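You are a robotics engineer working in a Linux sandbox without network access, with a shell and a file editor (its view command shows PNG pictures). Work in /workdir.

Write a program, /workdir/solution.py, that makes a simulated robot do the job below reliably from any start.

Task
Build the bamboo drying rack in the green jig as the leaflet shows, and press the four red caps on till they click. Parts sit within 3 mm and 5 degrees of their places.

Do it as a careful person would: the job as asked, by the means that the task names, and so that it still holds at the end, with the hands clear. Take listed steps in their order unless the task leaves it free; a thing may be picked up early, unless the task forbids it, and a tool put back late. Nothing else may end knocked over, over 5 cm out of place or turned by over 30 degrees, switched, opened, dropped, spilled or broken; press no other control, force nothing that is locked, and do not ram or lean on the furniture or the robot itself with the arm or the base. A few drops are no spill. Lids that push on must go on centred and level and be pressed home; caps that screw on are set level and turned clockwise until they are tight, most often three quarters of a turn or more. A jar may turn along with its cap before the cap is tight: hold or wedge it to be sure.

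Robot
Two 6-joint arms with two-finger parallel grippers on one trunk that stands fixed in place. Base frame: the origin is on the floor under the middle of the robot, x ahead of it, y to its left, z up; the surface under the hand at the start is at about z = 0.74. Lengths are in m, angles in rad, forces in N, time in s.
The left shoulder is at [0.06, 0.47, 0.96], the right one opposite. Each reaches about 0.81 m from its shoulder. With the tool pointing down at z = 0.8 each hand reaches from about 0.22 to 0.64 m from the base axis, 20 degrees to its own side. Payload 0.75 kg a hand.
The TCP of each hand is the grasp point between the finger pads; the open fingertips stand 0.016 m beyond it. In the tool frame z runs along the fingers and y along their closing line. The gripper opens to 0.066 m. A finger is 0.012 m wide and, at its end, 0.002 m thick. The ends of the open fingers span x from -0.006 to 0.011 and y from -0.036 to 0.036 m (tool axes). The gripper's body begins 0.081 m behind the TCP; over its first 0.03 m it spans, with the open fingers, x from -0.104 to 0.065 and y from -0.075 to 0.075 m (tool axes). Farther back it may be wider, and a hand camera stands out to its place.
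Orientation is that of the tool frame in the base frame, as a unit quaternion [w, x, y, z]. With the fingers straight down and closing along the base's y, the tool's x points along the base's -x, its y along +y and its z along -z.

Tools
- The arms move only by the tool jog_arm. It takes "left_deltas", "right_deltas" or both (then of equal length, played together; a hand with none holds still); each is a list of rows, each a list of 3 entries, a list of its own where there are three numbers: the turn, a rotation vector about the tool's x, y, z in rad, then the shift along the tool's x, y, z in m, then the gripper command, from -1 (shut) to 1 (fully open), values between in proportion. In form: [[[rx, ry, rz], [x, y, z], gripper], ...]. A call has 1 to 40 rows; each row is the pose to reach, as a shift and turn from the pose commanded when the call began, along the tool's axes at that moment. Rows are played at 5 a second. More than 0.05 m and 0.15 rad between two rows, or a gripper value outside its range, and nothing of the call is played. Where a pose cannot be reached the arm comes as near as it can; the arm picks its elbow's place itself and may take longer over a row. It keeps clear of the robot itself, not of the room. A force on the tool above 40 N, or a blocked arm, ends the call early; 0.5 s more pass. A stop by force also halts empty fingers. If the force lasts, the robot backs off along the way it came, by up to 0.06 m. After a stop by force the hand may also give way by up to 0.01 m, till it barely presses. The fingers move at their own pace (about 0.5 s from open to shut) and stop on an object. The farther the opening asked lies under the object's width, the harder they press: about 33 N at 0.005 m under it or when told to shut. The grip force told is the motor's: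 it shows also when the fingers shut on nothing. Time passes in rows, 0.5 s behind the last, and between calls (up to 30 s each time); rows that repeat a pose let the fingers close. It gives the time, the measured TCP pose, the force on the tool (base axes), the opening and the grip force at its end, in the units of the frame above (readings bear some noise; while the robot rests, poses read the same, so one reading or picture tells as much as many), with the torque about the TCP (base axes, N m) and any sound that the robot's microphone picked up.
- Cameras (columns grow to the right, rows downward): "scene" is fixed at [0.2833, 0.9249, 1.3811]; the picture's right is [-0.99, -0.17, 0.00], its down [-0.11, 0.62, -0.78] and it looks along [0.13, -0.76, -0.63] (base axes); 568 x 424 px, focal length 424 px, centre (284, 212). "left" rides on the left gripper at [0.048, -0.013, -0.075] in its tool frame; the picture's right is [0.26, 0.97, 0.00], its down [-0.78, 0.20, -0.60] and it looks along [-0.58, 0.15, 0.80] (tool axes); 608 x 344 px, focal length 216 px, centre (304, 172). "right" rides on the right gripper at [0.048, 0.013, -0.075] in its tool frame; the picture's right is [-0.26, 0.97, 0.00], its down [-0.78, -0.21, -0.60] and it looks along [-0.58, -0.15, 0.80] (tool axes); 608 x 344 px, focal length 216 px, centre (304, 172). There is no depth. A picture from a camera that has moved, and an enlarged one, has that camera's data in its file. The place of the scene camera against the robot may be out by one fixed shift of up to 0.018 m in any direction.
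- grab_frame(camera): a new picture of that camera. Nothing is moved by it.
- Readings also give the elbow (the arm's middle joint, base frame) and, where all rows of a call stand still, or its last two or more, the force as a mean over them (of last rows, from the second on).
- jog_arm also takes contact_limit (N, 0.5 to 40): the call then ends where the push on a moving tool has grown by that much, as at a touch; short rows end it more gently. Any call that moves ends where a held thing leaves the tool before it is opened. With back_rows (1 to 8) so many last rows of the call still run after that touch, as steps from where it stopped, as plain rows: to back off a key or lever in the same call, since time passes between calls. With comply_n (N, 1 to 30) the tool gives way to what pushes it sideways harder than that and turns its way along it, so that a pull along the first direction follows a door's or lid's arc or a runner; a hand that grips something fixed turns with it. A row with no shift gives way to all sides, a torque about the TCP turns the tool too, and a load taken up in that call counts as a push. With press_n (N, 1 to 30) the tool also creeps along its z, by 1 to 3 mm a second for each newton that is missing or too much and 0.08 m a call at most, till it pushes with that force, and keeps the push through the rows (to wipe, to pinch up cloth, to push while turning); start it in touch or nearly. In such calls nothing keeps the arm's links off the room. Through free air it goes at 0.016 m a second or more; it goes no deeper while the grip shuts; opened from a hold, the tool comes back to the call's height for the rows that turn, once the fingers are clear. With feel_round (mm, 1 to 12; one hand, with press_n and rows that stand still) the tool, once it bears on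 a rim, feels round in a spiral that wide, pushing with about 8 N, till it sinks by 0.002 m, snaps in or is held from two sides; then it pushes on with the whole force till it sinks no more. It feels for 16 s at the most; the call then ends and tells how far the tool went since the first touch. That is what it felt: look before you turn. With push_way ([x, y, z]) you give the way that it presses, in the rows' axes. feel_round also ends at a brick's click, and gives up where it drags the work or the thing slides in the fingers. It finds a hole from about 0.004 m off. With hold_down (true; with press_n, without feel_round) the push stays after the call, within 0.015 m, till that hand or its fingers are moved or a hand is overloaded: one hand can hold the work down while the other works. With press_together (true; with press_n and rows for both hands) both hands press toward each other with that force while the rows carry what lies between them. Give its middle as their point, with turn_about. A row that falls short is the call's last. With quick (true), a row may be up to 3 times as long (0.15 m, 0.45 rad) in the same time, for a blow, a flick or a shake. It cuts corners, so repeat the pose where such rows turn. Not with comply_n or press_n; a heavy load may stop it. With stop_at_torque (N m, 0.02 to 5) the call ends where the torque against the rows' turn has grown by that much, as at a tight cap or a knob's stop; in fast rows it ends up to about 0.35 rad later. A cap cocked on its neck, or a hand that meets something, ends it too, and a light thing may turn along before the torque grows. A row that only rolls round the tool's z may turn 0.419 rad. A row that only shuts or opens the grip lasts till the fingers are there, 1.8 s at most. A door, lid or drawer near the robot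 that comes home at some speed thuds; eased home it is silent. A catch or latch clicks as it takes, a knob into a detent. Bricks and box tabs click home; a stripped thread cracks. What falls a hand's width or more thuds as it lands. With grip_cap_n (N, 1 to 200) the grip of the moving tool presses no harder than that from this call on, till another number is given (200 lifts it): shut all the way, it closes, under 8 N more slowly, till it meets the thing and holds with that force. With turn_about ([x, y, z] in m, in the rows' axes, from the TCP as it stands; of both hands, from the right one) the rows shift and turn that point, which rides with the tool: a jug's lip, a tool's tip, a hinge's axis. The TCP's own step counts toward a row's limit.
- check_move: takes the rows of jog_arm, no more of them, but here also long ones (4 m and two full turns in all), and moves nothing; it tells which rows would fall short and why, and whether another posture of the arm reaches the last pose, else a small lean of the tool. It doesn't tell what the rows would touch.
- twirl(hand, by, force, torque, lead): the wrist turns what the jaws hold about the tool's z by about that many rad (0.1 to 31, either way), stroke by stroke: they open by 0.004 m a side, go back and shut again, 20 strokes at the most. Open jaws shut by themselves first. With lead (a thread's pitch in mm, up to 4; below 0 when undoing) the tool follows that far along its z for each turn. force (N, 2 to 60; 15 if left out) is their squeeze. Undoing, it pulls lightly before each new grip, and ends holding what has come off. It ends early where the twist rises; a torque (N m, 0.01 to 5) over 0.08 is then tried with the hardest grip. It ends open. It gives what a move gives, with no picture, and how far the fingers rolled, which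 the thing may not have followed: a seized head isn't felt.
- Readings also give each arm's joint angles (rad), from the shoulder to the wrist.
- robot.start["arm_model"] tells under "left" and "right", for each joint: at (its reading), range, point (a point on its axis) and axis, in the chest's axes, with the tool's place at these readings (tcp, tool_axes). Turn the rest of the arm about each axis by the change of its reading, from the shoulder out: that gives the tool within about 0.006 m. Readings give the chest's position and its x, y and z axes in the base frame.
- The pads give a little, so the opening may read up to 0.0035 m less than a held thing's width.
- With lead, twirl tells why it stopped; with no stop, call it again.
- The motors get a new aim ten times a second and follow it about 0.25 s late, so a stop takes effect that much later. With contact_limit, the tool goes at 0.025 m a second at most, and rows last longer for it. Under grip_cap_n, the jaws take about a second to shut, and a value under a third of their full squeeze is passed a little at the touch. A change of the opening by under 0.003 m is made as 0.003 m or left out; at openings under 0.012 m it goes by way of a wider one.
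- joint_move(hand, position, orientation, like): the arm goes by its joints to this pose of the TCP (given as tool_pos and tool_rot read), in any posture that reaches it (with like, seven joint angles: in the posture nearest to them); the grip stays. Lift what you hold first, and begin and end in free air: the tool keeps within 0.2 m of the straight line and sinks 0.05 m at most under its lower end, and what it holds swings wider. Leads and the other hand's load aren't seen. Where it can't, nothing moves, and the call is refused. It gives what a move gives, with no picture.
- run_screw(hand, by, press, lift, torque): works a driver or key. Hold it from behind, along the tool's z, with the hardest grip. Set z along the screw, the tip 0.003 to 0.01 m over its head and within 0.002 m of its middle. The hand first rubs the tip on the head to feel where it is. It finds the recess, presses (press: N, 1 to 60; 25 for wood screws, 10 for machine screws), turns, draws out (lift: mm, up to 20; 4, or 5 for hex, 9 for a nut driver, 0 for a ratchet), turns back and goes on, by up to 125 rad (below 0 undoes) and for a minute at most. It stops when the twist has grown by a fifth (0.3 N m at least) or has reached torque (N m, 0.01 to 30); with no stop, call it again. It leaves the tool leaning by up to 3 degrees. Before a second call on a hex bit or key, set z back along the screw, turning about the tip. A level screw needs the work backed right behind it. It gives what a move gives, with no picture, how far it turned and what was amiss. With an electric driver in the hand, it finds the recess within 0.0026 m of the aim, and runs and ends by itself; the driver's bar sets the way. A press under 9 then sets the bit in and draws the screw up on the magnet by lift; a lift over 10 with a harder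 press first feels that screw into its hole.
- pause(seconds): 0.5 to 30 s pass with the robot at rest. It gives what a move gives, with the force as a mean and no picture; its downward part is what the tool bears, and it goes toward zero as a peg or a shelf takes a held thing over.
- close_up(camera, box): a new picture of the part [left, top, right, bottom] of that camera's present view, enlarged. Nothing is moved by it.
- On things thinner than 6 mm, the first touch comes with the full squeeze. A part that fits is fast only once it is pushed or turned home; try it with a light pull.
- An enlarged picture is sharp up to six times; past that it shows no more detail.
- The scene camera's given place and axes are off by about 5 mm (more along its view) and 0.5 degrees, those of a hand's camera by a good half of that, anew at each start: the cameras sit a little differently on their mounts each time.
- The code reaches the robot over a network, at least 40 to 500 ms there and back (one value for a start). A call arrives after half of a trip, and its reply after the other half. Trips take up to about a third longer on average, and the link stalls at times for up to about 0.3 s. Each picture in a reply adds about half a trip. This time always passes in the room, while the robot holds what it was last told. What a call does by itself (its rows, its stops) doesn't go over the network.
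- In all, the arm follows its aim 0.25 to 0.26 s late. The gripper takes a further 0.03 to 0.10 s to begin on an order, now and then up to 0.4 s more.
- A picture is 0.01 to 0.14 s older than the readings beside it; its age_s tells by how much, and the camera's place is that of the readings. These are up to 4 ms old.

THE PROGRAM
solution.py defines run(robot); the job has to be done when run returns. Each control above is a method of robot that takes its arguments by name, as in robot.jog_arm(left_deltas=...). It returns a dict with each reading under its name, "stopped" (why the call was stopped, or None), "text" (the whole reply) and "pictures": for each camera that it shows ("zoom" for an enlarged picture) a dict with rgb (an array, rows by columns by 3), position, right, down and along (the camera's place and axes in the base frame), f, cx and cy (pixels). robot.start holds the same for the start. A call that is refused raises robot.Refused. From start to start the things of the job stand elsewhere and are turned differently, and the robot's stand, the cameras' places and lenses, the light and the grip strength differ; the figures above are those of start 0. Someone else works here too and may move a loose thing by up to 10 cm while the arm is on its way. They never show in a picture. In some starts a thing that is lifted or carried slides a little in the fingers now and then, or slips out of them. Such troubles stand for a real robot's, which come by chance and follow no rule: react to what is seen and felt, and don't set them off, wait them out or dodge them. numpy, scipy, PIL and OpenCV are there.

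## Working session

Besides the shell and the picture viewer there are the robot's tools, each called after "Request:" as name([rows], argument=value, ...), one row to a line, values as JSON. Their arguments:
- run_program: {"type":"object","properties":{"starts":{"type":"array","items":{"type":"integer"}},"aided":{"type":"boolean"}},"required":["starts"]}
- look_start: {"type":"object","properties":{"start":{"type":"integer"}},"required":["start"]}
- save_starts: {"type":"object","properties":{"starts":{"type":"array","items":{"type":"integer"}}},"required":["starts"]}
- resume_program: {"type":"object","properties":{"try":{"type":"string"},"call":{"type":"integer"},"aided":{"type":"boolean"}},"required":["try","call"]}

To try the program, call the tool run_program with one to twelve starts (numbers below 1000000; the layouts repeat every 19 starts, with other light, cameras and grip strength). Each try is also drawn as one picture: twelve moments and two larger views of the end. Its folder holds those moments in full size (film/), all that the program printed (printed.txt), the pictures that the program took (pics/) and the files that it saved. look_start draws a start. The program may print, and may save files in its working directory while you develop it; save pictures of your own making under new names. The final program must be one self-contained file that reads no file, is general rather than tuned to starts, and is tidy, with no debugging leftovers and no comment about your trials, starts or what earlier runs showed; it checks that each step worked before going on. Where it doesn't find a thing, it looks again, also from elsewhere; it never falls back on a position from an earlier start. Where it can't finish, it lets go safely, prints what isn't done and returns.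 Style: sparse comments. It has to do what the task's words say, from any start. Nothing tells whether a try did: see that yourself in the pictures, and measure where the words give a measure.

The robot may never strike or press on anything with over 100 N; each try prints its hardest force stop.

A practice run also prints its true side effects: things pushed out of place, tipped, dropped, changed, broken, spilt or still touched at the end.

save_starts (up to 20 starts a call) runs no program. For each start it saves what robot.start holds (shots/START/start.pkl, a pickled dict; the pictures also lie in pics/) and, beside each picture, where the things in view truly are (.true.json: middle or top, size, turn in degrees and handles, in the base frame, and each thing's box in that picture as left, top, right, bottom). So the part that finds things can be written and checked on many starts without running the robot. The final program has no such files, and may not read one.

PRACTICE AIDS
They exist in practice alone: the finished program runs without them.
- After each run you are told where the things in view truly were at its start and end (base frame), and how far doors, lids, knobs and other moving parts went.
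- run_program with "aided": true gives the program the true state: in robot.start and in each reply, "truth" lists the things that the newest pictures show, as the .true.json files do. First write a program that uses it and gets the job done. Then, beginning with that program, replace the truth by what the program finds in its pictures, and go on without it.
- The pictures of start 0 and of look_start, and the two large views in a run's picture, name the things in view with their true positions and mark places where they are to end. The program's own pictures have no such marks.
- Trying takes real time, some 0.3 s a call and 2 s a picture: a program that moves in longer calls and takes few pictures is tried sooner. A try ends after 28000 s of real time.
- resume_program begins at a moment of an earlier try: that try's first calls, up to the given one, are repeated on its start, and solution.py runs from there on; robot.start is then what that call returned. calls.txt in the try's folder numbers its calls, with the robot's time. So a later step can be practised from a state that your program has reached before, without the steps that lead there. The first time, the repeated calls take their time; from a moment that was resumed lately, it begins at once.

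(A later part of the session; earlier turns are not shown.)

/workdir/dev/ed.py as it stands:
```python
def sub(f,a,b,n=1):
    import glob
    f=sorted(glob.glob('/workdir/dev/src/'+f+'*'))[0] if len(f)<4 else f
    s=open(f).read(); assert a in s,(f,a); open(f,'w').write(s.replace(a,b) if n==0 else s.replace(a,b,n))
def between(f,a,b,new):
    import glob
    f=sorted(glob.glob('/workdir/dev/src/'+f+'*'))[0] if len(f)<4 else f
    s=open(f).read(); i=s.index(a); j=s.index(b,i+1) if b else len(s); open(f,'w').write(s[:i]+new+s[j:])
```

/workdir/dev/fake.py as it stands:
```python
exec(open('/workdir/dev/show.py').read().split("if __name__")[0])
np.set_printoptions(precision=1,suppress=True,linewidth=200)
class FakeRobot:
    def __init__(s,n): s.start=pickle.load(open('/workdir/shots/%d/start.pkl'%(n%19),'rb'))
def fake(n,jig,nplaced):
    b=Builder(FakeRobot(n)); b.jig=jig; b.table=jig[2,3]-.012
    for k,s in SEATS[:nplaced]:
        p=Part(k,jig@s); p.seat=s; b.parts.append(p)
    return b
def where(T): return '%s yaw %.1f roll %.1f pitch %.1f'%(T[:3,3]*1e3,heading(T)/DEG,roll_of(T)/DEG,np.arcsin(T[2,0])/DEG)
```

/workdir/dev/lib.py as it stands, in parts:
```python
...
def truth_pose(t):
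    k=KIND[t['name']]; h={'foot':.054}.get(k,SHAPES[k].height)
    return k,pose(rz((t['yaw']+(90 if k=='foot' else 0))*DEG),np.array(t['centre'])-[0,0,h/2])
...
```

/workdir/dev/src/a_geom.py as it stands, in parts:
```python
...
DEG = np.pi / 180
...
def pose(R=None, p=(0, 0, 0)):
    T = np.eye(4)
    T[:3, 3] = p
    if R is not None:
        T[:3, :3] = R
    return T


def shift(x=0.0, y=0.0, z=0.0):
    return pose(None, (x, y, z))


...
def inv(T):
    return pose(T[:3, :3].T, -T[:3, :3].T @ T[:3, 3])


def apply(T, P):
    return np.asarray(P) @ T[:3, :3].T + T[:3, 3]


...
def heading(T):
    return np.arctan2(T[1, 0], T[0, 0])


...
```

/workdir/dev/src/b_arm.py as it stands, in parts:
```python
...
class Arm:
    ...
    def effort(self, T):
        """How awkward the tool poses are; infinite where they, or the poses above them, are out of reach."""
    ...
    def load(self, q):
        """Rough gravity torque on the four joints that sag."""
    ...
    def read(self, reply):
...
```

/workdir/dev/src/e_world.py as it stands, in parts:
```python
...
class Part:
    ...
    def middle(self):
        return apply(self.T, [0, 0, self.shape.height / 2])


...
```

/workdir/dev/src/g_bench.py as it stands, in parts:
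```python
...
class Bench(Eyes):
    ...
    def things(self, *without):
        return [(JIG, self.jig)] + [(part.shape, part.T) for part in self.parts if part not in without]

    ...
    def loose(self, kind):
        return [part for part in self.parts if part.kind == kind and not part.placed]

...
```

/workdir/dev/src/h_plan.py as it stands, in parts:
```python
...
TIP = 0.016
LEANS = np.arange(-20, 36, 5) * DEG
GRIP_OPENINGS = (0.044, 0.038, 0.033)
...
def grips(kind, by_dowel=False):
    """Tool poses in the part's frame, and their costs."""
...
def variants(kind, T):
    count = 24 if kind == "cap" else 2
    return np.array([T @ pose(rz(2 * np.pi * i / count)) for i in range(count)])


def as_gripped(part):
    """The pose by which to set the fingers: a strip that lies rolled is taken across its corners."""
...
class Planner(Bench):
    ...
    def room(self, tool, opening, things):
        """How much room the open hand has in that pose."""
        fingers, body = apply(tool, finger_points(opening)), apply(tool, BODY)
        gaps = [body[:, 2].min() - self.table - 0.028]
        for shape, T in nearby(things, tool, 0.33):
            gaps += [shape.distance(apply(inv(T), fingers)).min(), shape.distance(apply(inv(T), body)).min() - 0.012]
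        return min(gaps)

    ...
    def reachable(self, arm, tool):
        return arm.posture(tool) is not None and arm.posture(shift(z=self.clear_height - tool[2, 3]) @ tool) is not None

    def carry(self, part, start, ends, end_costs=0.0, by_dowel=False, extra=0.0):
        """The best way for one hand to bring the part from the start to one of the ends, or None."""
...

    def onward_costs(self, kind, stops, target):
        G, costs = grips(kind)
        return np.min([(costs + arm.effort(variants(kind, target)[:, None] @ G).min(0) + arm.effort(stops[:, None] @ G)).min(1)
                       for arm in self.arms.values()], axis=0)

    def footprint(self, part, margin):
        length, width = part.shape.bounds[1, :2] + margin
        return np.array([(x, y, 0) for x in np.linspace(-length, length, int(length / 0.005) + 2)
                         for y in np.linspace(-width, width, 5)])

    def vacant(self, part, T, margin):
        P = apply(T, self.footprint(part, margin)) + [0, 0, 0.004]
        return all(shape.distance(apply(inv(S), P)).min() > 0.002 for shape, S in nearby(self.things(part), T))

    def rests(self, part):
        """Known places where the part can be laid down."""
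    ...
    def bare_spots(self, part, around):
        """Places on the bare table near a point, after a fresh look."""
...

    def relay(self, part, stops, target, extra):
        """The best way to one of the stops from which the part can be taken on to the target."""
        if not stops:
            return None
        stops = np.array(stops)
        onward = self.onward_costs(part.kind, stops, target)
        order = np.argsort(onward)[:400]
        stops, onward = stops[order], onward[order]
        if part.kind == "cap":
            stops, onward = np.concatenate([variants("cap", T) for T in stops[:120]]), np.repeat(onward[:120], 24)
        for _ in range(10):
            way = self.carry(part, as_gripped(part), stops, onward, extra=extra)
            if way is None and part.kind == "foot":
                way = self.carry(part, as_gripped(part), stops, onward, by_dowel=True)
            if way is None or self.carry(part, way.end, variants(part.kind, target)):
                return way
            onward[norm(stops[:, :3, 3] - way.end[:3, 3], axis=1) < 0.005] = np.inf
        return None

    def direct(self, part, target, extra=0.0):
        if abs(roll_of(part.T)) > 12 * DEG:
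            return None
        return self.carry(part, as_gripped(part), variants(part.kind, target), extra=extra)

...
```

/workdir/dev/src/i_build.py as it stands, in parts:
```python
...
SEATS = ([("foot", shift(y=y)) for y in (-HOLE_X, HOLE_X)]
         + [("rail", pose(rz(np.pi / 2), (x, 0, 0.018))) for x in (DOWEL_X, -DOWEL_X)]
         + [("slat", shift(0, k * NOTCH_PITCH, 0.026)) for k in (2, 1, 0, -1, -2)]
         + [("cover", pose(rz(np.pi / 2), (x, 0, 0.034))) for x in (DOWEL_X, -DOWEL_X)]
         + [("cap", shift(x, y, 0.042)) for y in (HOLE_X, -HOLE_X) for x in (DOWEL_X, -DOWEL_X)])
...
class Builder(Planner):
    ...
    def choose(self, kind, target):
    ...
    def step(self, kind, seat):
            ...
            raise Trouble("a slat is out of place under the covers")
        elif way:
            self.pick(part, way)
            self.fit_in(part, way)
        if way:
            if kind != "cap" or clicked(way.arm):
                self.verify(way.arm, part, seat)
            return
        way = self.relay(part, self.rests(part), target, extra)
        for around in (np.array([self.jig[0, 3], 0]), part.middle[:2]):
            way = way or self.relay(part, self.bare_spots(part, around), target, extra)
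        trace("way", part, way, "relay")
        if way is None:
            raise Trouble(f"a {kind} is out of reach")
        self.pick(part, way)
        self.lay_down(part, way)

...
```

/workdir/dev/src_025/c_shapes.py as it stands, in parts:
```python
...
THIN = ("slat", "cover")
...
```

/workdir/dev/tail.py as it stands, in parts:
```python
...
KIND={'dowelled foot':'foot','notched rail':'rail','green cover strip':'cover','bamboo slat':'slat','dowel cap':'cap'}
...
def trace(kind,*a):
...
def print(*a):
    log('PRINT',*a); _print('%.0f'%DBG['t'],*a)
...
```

```bash
cd /workdir && cat > dev/t_plan.py <<'EOF'
exec(open('/workdir/dev/fake.py').read())
import json,time
def layout(n):
    th={}
    for f in glob.glob('/workdir/shots/%d/pics/*.true.json'%n):
        for t in json.load(open(f))['things']: th[(t['name'],tuple(t['centre']))]=t
    cr=[k[1] for k in th if k[0].startswith('red cracker')]
    c=np.array(cr[0][:2] if cr else (.36,-.425))
    return pose(None,np.r_[c+[.05,.54],.752]),[truth_pose(t) for t in th.values() if t['name'] in KIND],c
def run_layout(n,rng=None):
    jig,parts,cr=layout(n); b=fake(n,jig,0)
    b.parts=[Part(k,T) for k,T in parts]
    b.bearers=[p.T for p in b.loose('slat') if p.T[2,3]>b.table+.008]
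    clutter=[p.T for p in b.parts if p.kind in THIN and p.T[2,3]>b.table+.004]
    class C:
        def __init__(s,corner,size,z,cell): s.c=RealChart(corner,size,z,cell); s.corner,s.cell=s.c.corner,cell
        def add(s,v): pass
        def evidence(s,*m):
            P=s.c.points; e=np.ones(P.shape[:2],np.float32)
            for T in clutter:
                L=np.abs(apply(inv(T),P)); e[(np.abs(L[...,0]-.065)<.012)&(L[...,1]<.022)]=-1
            e[(np.abs(P[...,0]-cr[0])<.1)&(P[...,1]<cr[1]+.04)]=-1
            return e
    globals()['Chart']=C; b.look_down=lambda *a,**k:None
    out=[]
    for kind,seat in SEATS:
        if not b.loose(kind): continue
        target=b.target(kind,seat); s=kind[:2]+':'
        for hop in range(4):
            way,part=b.choose(kind,target)
            if rng is not None and hop==0:
                for _ in range(20):
                    a=rng.uniform(0,6.3); T=shift(*rng.uniform(.03,.1)*np.array([np.cos(a),np.sin(a)]))@part.T; T[2,3]=b.table
                    if b.vacant(part,T,.01) and min(norm(T[:2,3]-r.shoulder[:2]) for r in b.arms.values())<.72: part.T=T; break
                way=b.direct(part,target)
            direct=way is not None
            way=way or b.detour(part,target,0.0)
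            if way is None: s+='FAIL(%.2f,%.2f,%.0f)'%(*part.T[:2,3],heading(part.T)/DEG); part.T=target; break
            lean=np.arccos(-way.grip[2,2])/DEG
            s+=way.arm.hand[0]+('%.0f'%lean if lean>22 else '')+('d' if kind=='foot' and abs(way.grip[0,3])>.06 else '')+('!%.0f'%way.cost if way.cost>8 else '')
            part.T=way.end
            if direct: break
        else: s+='LOOP'; part.T=target
        part.seat=seat
        if len(s)>4 and (kind!='slat' or s not in('sl:rl',)) and s!='ca:rl': out.append(s)
    return ' '.join(out)
RealChart=Chart
rng=np.random.default_rng(int(sys.argv[1])) if int(sys.argv[1]) else None
for n in map(int,sys.argv[2:]):
    t=time.time(); print(n,run_layout(n,rng),'[%.0fs]'%(time.time()-t),flush=True)
EOF
python - <<'EOF'
exec(open('/workdir/dev/ed.py').read())
sub('h_','LEANS = np.arange(-20, 36, 5) * DEG','LEANS = np.arange(-20, 51, 5) * DEG')
sub('h_','self.table - 0.028]','self.table - 0.016]')
between('h_','    def onward_costs(','    def footprint(','''    def onward_costs(self, kind, stops, ends, end_costs=0.0):
        """What it costs to bring a part from each of the stops on to the best of the ends."""
        G, costs = grips(kind)
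        return np.min([(costs + (arm.effort(ends[:, None] @ G) + np.reshape(end_costs, (-1, 1))).min(0)
                        + arm.effort(stops[:, None] @ G)).min(1) for arm in self.arms.values()], axis=0)

''')
between('h_','    def relay(','    def direct(','''    def relay(self, part, stops, target, extra, twice=False):
        """The best way to one of the stops from which the part can be taken to the target, or to a second stop."""
        if not stops:
            return None
        kind, stops, ends = part.kind, np.array(stops), variants(part.kind, target)
        onward = self.onward_costs(kind, stops, ends)
        if twice:
            onward = self.onward_costs(kind, stops, stops, onward)
            onward += 30 * norm(stops[:, :2, 3] - target[:2, 3], axis=1)
        start = as_gripped(part)
        order = np.argsort(onward + 1e-3 * norm(stops[:, :3, 3] - start[:3, 3], axis=1))[:150 if kind == "cap" else 1200]
        stops, onward = stops[order], onward[order]
        if kind == "cap":
            stops, onward = np.concatenate([variants("cap", T) for T in stops]), np.repeat(onward, 24)
        for _ in range(10):
            way = self.carry(part, start, stops, onward, extra=extra)
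            if way is None and kind == "foot":
                way = self.carry(part, start, stops, onward, by_dowel=True)
            if way is None or twice or self.carry(part, way.end, ends):
                return way
            onward[norm(stops[:, :3, 3] - way.end[:3, 3], axis=1) < 0.005] = np.inf
        return None

    def detour(self, part, target, extra):
        """The way to a stop, for a part that no hand can take straight to the target."""
        stops = self.rests(part)
        way = self.relay(part, stops, target, extra)
        for around in (np.array([self.jig[0, 3], self.jig[1, 3] / 2 - 0.1]), part.middle[:2]):
            if way is None:
                stops += self.bare_spots(part, around)
                way = self.relay(part, stops, target, extra)
        return way or self.relay(part, stops, target, extra, twice=True)

''')
between('i_','        way = self.relay(part, self.rests','        trace("way", part, way, "relay")','        way = self.detour(part, target, extra)\n')
EOF
cd /workdir && (python dev/t_plan.py 0 0 1 2 3 4 5 6 7 8 > /tmp/a.txt 2>&1 & python dev/t_plan.py 0 9 10 11 12 13 14 15 16 17 18 > /tmp/b.txt 2>&1; wait; cat /tmp/a.txt /tmp/b.txt)
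```

```text
0 fo:l25 sl:r30 ca:r25l ca:r25 [2s]
1 fo:r30 fo:l30dl sl:r30l sl:r30l sl:r30l ca:r25l ca:r25 [4s]
2 fo:r40dl sl:l25 ca:l25 ca:FAIL(0.62,0.08,-52) ca:r40 ca:r25 [6s]
3 fo:l25 fo:r40dl sl:r30l sl:r30l sl:r30l sl:r35 ca:r25 [3s]
4 fo:l30l sl:l30 ca:FAIL(0.60,-0.02,176) ca:r40 [5s]
5 fo:r30 fo:ldl sl:r30l sl:r30l sl:r30l sl:r35 ca:l40 ca:r25 ca:r35 [2s]
6 sl:l30 sl:r30 ca:l30 ca:FAIL(0.63,-0.03,143) ca:r25 ca:r35 [3s]
7 fo:l25dl fo:r35dl sl:r30l sl:r30l sl:r30l sl:r35 ca:FAIL(0.67,-0.10,159) ca:r25 [5s]
8 fo:l35l ca:l35 [2s]
9 fo:l30 fo:r35dl sl:r30l sl:r30l sl:r30l sl:r35 ca:r25 [3s]
10 fo:r35l sl:l30 sl:rl30 sl:rl30 sl:rl30 sl:r35!8 ca:r30l ca:r30 [3s]
11 fo:l25 fo:l25 sl:r30l sl:r30l sl:r30l sl:r35 ca:r30l ca:r25 [4s]
12 fo:l25 fo:l25 sl:r25l sl:r30l sl:r30l sl:r30 ca:r40l ca:r25 [2s]
13 fo:l30dl sl:r35!9 ca:r35l ca:r30 [4s]
14 fo:l25 fo:r30dl sl:r30l sl:r30l sl:r30l sl:r35 ca:FAIL(0.55,0.02,-129) ca:r25 ca:FAIL(0.74,-0.27,154) [12s]
15 fo:l35dl sl:l30 ca:l25 ca:FAIL(0.71,0.14,84) ca:r40 [4s]
16 fo:r35l sl:l30 sl:r30 ca:FAIL(0.62,-0.03,119) ca:r25 ca:r25 [5s]
17 fo:l25dl sl:l30 sl:rl30 ca:r40l [4s]
18 fo:r35dl fo:l30dl sl:l30 sl:rl30 sl:rl30 sl:rl30 sl:rl30 ca:FAIL(0.65,0.09,77) ca:FAIL(0.72,-0.19,-35) ca:r40 [7s]
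```

```bash
cd /workdir && cat > /tmp/t.py <<'EOF'
exec(open('/workdir/dev/fake.py').read())
for n,jig,c in ((2,(.41,.215),(.62,.08)),(4,(.41,.315),(.60,-.02)),(6,(.36,.165),(.63,-.03)),(7,(.41,.115),(.67,-.10)),(14,(.41,.115),(.55,.02)),(14,(.41,.115),(.74,-.27)),(15,(.41,.315),(.71,.14)),(18,(.46,.165),(.65,.09)),(18,(.46,.165),(.72,-.19))):
    b=fake(n,pose(None,(*jig,.752)),11); p=Part('cap',shift(*c,.74)); b.parts.append(p); G,cs=grips('cap'); s=''
    for h,a in b.arms.items():
        e=a.effort(p.T@G); ok=np.flatnonzero(np.isfinite(e)); r=[g for g in ok if b.reachable(a,p.T@G[g])]
        rooms=[b.room(p.T@G[g],.033,b.things(p)) for g in r]
        s+=' %s r%.3f eff %d reach %d room %d best %.0f'%(h,norm(p.T[:2,3]-a.shoulder[:2]),len(ok),len(r),sum(x>0 for x in rooms),1e3*max(rooms+[-.099]))
    print(n,c,s)
EOF
python /tmp/t.py; ls runs/020_start0/film | head -20; python - <<'EOF'
import cv2
a=cv2.imread('/workdir/start0/pics/000_scene.png'); print(a.shape)
cv2.imwrite('/workdir/pics/a.png',cv2.resize(a[0:260,150:450],None,fx=3,fy=3,interpolation=cv2.INTER_CUBIC))
EOF
```

```text
2 (0.62, 0.08)  left r0.682 eff 27 reach 10 room 0 best -3 right r0.785 eff 0 reach 0 room 0 best -99
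4 (0.6, -0.02)  left r0.729 eff 6 reach 0 room 0 best -99 right r0.703 eff 17 reach 1 room 1 best 16
6 (0.63, -0.03)  left r0.758 eff 0 reach 0 room 0 best -99 right r0.720 eff 10 reach 0 room 0 best -99
7 (0.67, -0.1)  left r0.835 eff 0 reach 0 room 0 best -99 right r0.713 eff 12 reach 0 room 0 best -99
14 (0.55, 0.02)  left r0.665 eff 37 reach 20 room 0 best -4 right r0.693 eff 19 reach 5 room 0 best -3
14 (0.74, -0.27)  left r1.005 eff 0 reach 0 room 0 best -99 right r0.709 eff 14 reach 0 room 0 best -99
15 (0.71, 0.14)  left r0.729 eff 5 reach 0 room 0 best -99 right r0.891 eff 0 reach 0 room 0 best -99
18 (0.65, 0.09)  left r0.702 eff 17 reach 2 room 0 best -15 right r0.813 eff 0 reach 0 room 0 best -99
18 (0.72, -0.19)  left r0.933 eff 0 reach 0 room 0 best -99 right r0.717 eff 10 reach 0 room 0 best -99
00_0s.png
01_43s.png
02_89s.png
03_151s.png
04_243s.png
05_382s.png
06_618s.png
07_762s.png
08_943s.png
09_1166s.png
10_1437s.png
11_1759s.png
(424, 568, 3)
```

View /workdir/pics/a.png

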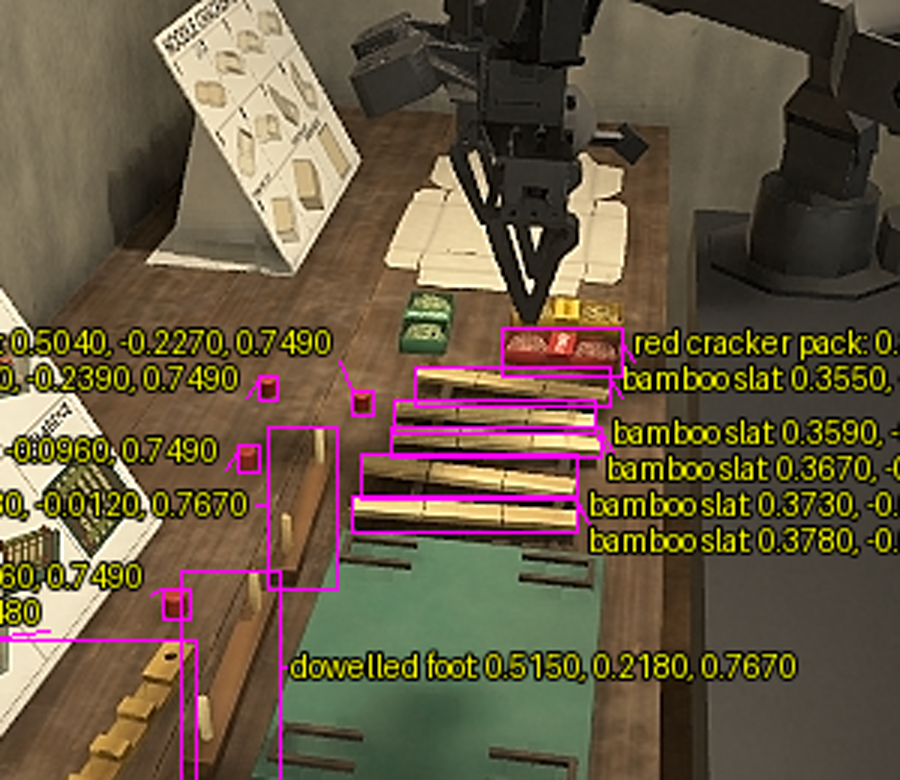

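```bash
cd /workdir; wc -l dev/src/*; cat dev/build.sh; cat dev/ed.py; cat dev/lg.sh
```

```text
  104 dev/src/a_geom.py
  221 dev/src/b_arm.py
  158 dev/src/c_shapes.py
   39 dev/src/d_colour.py
  267 dev/src/e_vision.py
  137 dev/src/e_world.py
  177 dev/src/f_calib.py
  132 dev/src/g_bench.py
  198 dev/src/h_plan.py
  499 dev/src/i_build.py
 1932 total
#!/bin/sh
cd /workdir && cat dev/src/*.py dev/tail.py > solution.py && sed -i "s/^LIMIT=2500/LIMIT=${1:-2500}/" solution.py && python -m py_compile solution.py
def sub(f,a,b,n=1):
    import glob
    f=sorted(glob.glob('/workdir/dev/src/'+f+'*'))[0] if len(f)<4 else f
    s=open(f).read(); assert a in s,(f,a); open(f,'w').write(s.replace(a,b) if n==0 else s.replace(a,b,n))
def between(f,a,b,new):
    import glob
    f=sorted(glob.glob('/workdir/dev/src/'+f+'*'))[0] if len(f)<4 else f
    s=open(f).read(); i=s.index(a); j=s.index(b,i+1) if b else len(s); open(f,'w').write(s[:i]+new+s[j:])
#!/bin/sh
# usage: lg.sh RUN [from call] [to call] [extra grep -v pattern]
f=/workdir/runs/$1/log.txt
awk -v a=${2:-0} -v b=${3:-99999} '{n=substr($2,2)+0; if(n>=a&&n<=b) print}' $f | grep -v "${4:-  lower}" | awk '{ if($3=="confirm"){buf[n++]=$0} else { if($3!="SURVEY") for(i=0;i<n;i++) print buf[i]; n=0; print } }' | sed 's/^ *[0-9.]* //; s/  */ /g; s/\[ /[/g; s/\["\(left\|right\) joints allow.*//' | cut -c1-170
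```

```bash
cd /workdir; cat dev/src/a_geom.py dev/src/b_arm.py
```

```text
"""Builds the bamboo drying rack: feet, rails, slats, cover strips, caps."""
from collections import Counter, namedtuple
from contextlib import suppress
from functools import lru_cache

import cv2
import numpy as np
from numpy.linalg import norm
from scipy.optimize import least_squares

MM = 1e-3
DEG = np.pi / 180
DOWN = np.diag([-1.0, 1.0, -1.0])
HANDS = ("left", "right")


class Trouble(Exception):
    """A step went wrong and can be tried again."""


class Missing(Exception):
    """The job cannot go on."""


# ---------------------------------------------------------------- geometry

def rot(v):
    return cv2.Rodrigues(np.asarray(v, float))[0]


def rotvec(R):
    s = np.array([R[2, 1] - R[1, 2], R[0, 2] - R[2, 0], R[1, 0] - R[0, 1]]) / 2
    angle = np.arctan2(norm(s), (np.trace(R) - 1) / 2)
    if angle > 3:
        return cv2.Rodrigues(np.ascontiguousarray(R))[0].ravel()
    return s / np.sinc(angle / np.pi)


def rx(a):
    return rot([a, 0, 0])


def ry(a):
    return rot([0, a, 0])


def rz(a):
    return rot([0, 0, a])


def pose(R=None, p=(0, 0, 0)):
    T = np.eye(4)
    T[:3, 3] = p
    if R is not None:
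        T[:3, :3] = R
    return T


def shift(x=0.0, y=0.0, z=0.0):
    return pose(None, (x, y, z))


def twist(v):
    return pose(rot(v[3:]), v[:3])


def untwist(T):
    return np.r_[T[:3, 3], rotvec(T[:3, :3])]


def moved(T, v):
    """The pose shifted along, and turned on the spot about, the base's axes."""
    return pose(rot(v[3:]) @ T[:3, :3], T[:3, 3] + v[:3])


def inv(T):
    return pose(T[:3, :3].T, -T[:3, :3].T @ T[:3, 3])


def apply(T, P):
    return np.asarray(P) @ T[:3, :3].T + T[:3, 3]


def square(R):
    u, _, v = np.linalg.svd(R)
    return u @ v


def quat_matrix(q):
    v = np.array(q[1:], float)
    return rot(v / max(norm(v), 1e-12) * 2 * np.arctan2(norm(v), q[0]))


def heading(T):
    return np.arctan2(T[1, 0], T[0, 0])


def wrap(a):
    return (a + np.pi) % (2 * np.pi) - np.pi


def unit(v):
    return v / (norm(v, axis=-1, keepdims=True) + 1e-12)


# ---------------------------------------------------------------- arms

JOINTS = [0, 1, 3, 4, 5, 6]
OPEN = 0.066
STIFFNESS = np.array([43, 265, 227, 10, 37, 10])
FRICTION = np.array([0, 0.007, 0.007, 0, 0.002, 0])
# Joint offsets, sag per joint torque, camera mount: expected value and spread.
CAL_MEAN = np.r_[np.zeros(6), np.array([0.02, 0.02, 0.1, 0.15]) * DEG, np.zeros(6)]
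CAL_SPREAD = np.r_[np.array([0.7, 0.7, 0.7, 2, 2.5, 5]) * DEG, np.array([0.04, 0.04, 0.2, 0.2]) * DEG,
                   [3 * MM] * 3, [0.35 * DEG] * 3]


class Arm:
    """One arm. Poses are true ones: the readings, corrected by the calibration."""

    def __init__(self, robot, hand):
        start = robot.start
        model = start["arm_model"][hand]
        chest = pose(np.array(start["chest axes"]).T, start["chest position"])
        self.robot, self.hand = robot, hand
        self.side = 1 if hand == "left" else -1
        self.q0 = np.array(model["at"])[JOINTS]
        self.limits = np.array(model["range"])[JOINTS]
        self.points = apply(chest, np.array(model["point"])[JOINTS])
        self.axes = unit(np.array(model["axis"])[JOINTS] @ chest[:3, :3].T)
        self.tool0 = pose(square(chest[:3, :3] @ np.array(model["tool_axes"]).T), apply(chest, model["tcp"]))
        self.shoulder = self.points[1]
        self.wrist = apply(inv(self.tool0), self.points[4])
        self.span = norm(self.points[2] - self.points[1]) + norm(self.points[4] - self.points[2])
        self.mount = inv(self.tool0) @ camera_pose(start["pictures"][hand])
        self.cal = CAL_MEAN.copy()
        self.opening = OPEN
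        self.heard = ""
        self.tint = None
        self.trail = np.zeros(6)
        self.read(start)
        self.command = self.fk(self.q)

    def chain(self, q):
        T, points, axes = np.eye(4), [], []
        for point, axis, angle in zip(self.points, self.axes, q - self.q0):
            points.append(T[:3, :3] @ point + T[:3, 3])
            axes.append(T[:3, :3] @ axis)
            R = rot(axis * angle)
            T = T @ pose(R, point - R @ point)
        return T @ self.tool0, np.array(points), np.array(axes)

    def fk(self, q):
        return self.chain(q)[0]

    def linearise(self, q, goal):
        T, points, axes = self.chain(q)
        J = np.vstack([np.cross(axes, T[:3, 3] - points).T, axes.T])
        return J, np.r_[goal[:3, 3] - T[:3, 3], rotvec(goal[:3, :3] @ T[:3, :3].T)]

    def solve(self, goal, q):
        for _ in range(30):
            J, e = self.linearise(q, goal)
            if np.abs(e).max() < 1e-6:
                break
            step = np.linalg.solve(J.T @ J + 1e-6 * np.eye(6), J.T @ e)
            q = q + step * min(1, 0.4 / np.abs(step).max())
        return q, np.abs(e).max() < 1e-4

    def stretch(self, T):
        return norm(apply(T, self.wrist) - self.shoulder)

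    def effort(self, T):
        """How awkward the tool poses are; infinite where they, or the poses above them, are out of reach."""
        out = T[..., :3, :3] @ self.wrist + T[..., :3, 3] - self.shoulder
        level = norm(out[..., :2], axis=-1)
        stretch = np.hypot(level, np.maximum(np.abs(out[..., 2]), np.abs(out[..., 2] + 0.08)))
        aside = np.abs(wrap(np.arctan2(-T[..., 1, 0], -T[..., 0, 0]) - np.arctan2(out[..., 1], out[..., 0])))
        cost = (np.maximum(stretch - 0.53, 0) / 0.045) ** 2 + (aside / 2.2) ** 4
        return np.where((stretch < self.span - 0.013) & (level > 0.21) & (aside < 2.8), cost, np.inf)

    def posture(self, T):
        """Joint angles with the elbow up and the wrist bent down, or None."""
        if not 0.2 < self.stretch(T) < self.span - 0.008:
            return None
        w, w0 = apply(T, self.wrist) - self.shoulder, self.points[4] - self.shoulder
        swing = wrap(np.arctan2(w[1], w[0]) - np.arctan2(w0[1], w0[0]))
        q = self.q0.copy()
        q[0] += swing * self.axes[0, 2]
        q[5] = wrap(q[5] + (heading(T) - heading(self.tool0) - swing) * np.sign(self.axes[5, 2]))
        q, found = self.solve(T, q)
        q[5] = wrap(q[5])
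        inside = (q > self.limits[:, 0] + 0.12).all() and (q < self.limits[:, 1] - 0.12).all()
        return q if found and inside and q[4] > 0.3 and abs(q[3]) < 1.45 and q[2] > 0.3 else None

    def load(self, q):
        """Rough gravity torque on the four joints that sag."""
        T, points, axes = self.chain(q)
        torque = np.zeros(6)
        for at, weight, last in (((points[1] + points[2]) / 2, 7.8, 2), ((points[2] + points[4]) / 2, 6.9, 3),
                                 ((points[4] + T[:3, 3]) / 2, 8.8, 6)):
            torque[:last] += (axes * np.cross(at - points, [0, 0, -weight])).sum(1)[:last]
        return torque[1:5]

    def bend(self, load, cal):
        return cal[:6] + np.r_[0, cal[6:10] * load, 0]

    def true_tool(self, q):
        return self.fk(q + self.bend(self.load(q), self.cal))

    def lens(self, cal=None):
        return self.mount @ twist((self.cal if cal is None else cal)[10:])

    @property
    def tool(self):
        return self.true_tool(self.q)

    @property
    def lag(self):
        """How far the tool stands above its command."""
        return self.fk(self.q)[2, 3] - self.command[2, 3]

    def read(self, reply):
        h = self.hand
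        q = np.array(reply[h + "_joint angles"])[JOINTS]
        J, e = self.linearise(q, pose(quat_matrix(reply[h + "_tool_rot"]), reply[h + "_tool_pos"]))
        w = np.repeat([1e-4, 7e-4], 3) ** -2
        self.q = q + np.linalg.solve(J.T @ (J * w[:, None]) + np.eye(6) / 8e-4 ** 2, J.T @ (w * e))
        self.gap = reply[h + "_finger_gap"]
        self.force = np.array(reply[h + "_wrist_force"])
        self.heard += " ".join(line for line in reply["text"].splitlines() if line.startswith(("sound", "heard")))

    def play(self, path, **options):
        """Plays motor poses as rows."""
        for i in range(0, len(path), 40):
            grip = float(np.clip(2 * self.opening / OPEN - 1, -1, 1))
            steps = [untwist(inv(self.command) @ T).round(7) for T in path[i:i + 40]]
            rows = [[s[3:].tolist(), s[:3].tolist(), grip] for s in steps]
            reply = self.robot.jog_arm(**{self.hand + "_deltas": rows}, **options)
            self.read(reply)
            trace("jog", self, reply)
            self.command = self.command @ twist(steps[-1])
            astray = norm(rotvec(self.command[:3, :3].T @ self.fk(self.q)[:3, :3])) > 0.3
            if reply["stopped"] or astray or "out of reach" in reply["text"]:
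                trace("short", self, reply, path)
                self.command = self.fk(self.q)
                raise Trouble(f"the {self.hand} arm stopped" if reply["stopped"] else "a pose is out of reach")
        trace("played", self, reply, path)

    def motor_pose(self, T, force=(0, 0, 0)):
        """The pose to command so that the tool stands at T and pushes with that force."""
        q = self.posture(T)
        if q is None:
            raise Trouble("a pose is out of reach")
        q = q - self.bend(self.load(q), self.cal) + force @ self.linearise(q, T)[0][:3] / STIFFNESS
        return self.fk(q), q

    def between(self, A, B, spin, n):
        """Poses on the way: the wrist swings round the shoulder while the tool keeps its tilt and height."""
        a, b = apply(A, self.wrist) - self.shoulder, apply(B, self.wrist) - self.shoulder
        swing = wrap(np.arctan2(b[1], b[0]) - np.arctan2(a[1], a[0]))
        rest = rotvec(rz(-spin) @ B[:3, :3] @ A[:3, :3].T)
        most = max(norm(a), norm(b), self.span - 0.015)
        path = []
        for t in np.arange(1, n + 1) / n:
            R = rz(t * spin) @ rot(t * rest) @ A[:3, :3]
            out = rz(t * swing) @ (a + t * (rz(-swing) @ b - a))
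            out[2] = A[2, 3] + t * (B[2, 3] - A[2, 3]) + R[2] @ self.wrist - self.shoulder[2]
            out[:2] *= min(1, np.sqrt(most ** 2 - out[2] ** 2) / norm(out[:2]))
            path.append(pose(R, self.shoulder + out - R @ self.wrist))
        return path

    def route(self, goals, pace):
        path, A, qa = [], self.command, self.q
        for goal in goals:
            B, qb = self.motor_pose(goal)
            spin = (qb - qa)[[0, 5]] @ np.sign(self.axes[[0, 5], 2])
            spin += wrap(heading(B) - heading(A) - spin)
            rough = [A] + self.between(A, B, spin, 12)
            steps = np.array([untwist(inv(S) @ T) for S, T in zip(rough, rough[1:])])
            rows = max(norm(steps[:, :3], axis=1).max() / pace, norm(steps[:, 3:], axis=1).max() / min(0.125, 5 * pace))
            path += self.between(A, B, spin, int(12 * rows) + 1)
            A, qa = B, qb
        return path

    def move(self, *goals, pace=0.03):
        path = self.route(goals, pace)
        self.play(path + path[-1:])

    def nudge(self, step, turn=(0, 0, 0), rows=1):
        self.play([moved(self.command, np.r_[step, turn] * t) for t in np.arange(1, rows + 1) / rows])

    def friction(self):
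        return FRICTION + [0, 0.0007 * self.load(self.q)[0], 0, 0, 0, 0]

    def note_trail(self, before):
        """Learns, from a free step that began at these angles, how far the joints stand off their command."""
        step = self.q - before
        trail = self.solve(self.command, self.q)[0] - self.q - np.sign(step) * self.friction()
        self.trail += 0.7 * (trail - self.trail) * ((np.abs(step) > 7e-4) | (FRICTION == 0))

    def take_up(self, way=(0, 0, 0)):
        """Sheds all load and takes up the joints' friction, so that the tool sets off straight along the way."""
        turns = np.linalg.solve(self.linearise(self.q, self.command)[0], np.r_[way, 0, 0, 0])
        self.glide(self.fk(self.q + self.trail + np.sign(turns) * self.friction()), (0.5, 1, 1))

    def glide(self, B, shares):
        self.play([self.command @ twist(untwist(inv(self.command) @ B) * t) for t in shares])

    def yielding(self, force):
        """The shift and turn of the command that make the tool push with that force."""
        J = self.linearise(self.q, self.command)[0]
        return J @ (force @ J[:3] / STIFFNESS)

    def set_fingers(self, opening, **options):
        self.opening = opening
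        self.play([self.command] * 3, **options)

    def picture(self, box=None):
        if box is None:
            reply = self.robot.grab_frame(camera=self.hand)
        else:
            reply = self.robot.close_up(camera=self.hand, box=[int(v) for v in box])
        return View(next(iter(reply["pictures"].values())), self)
```

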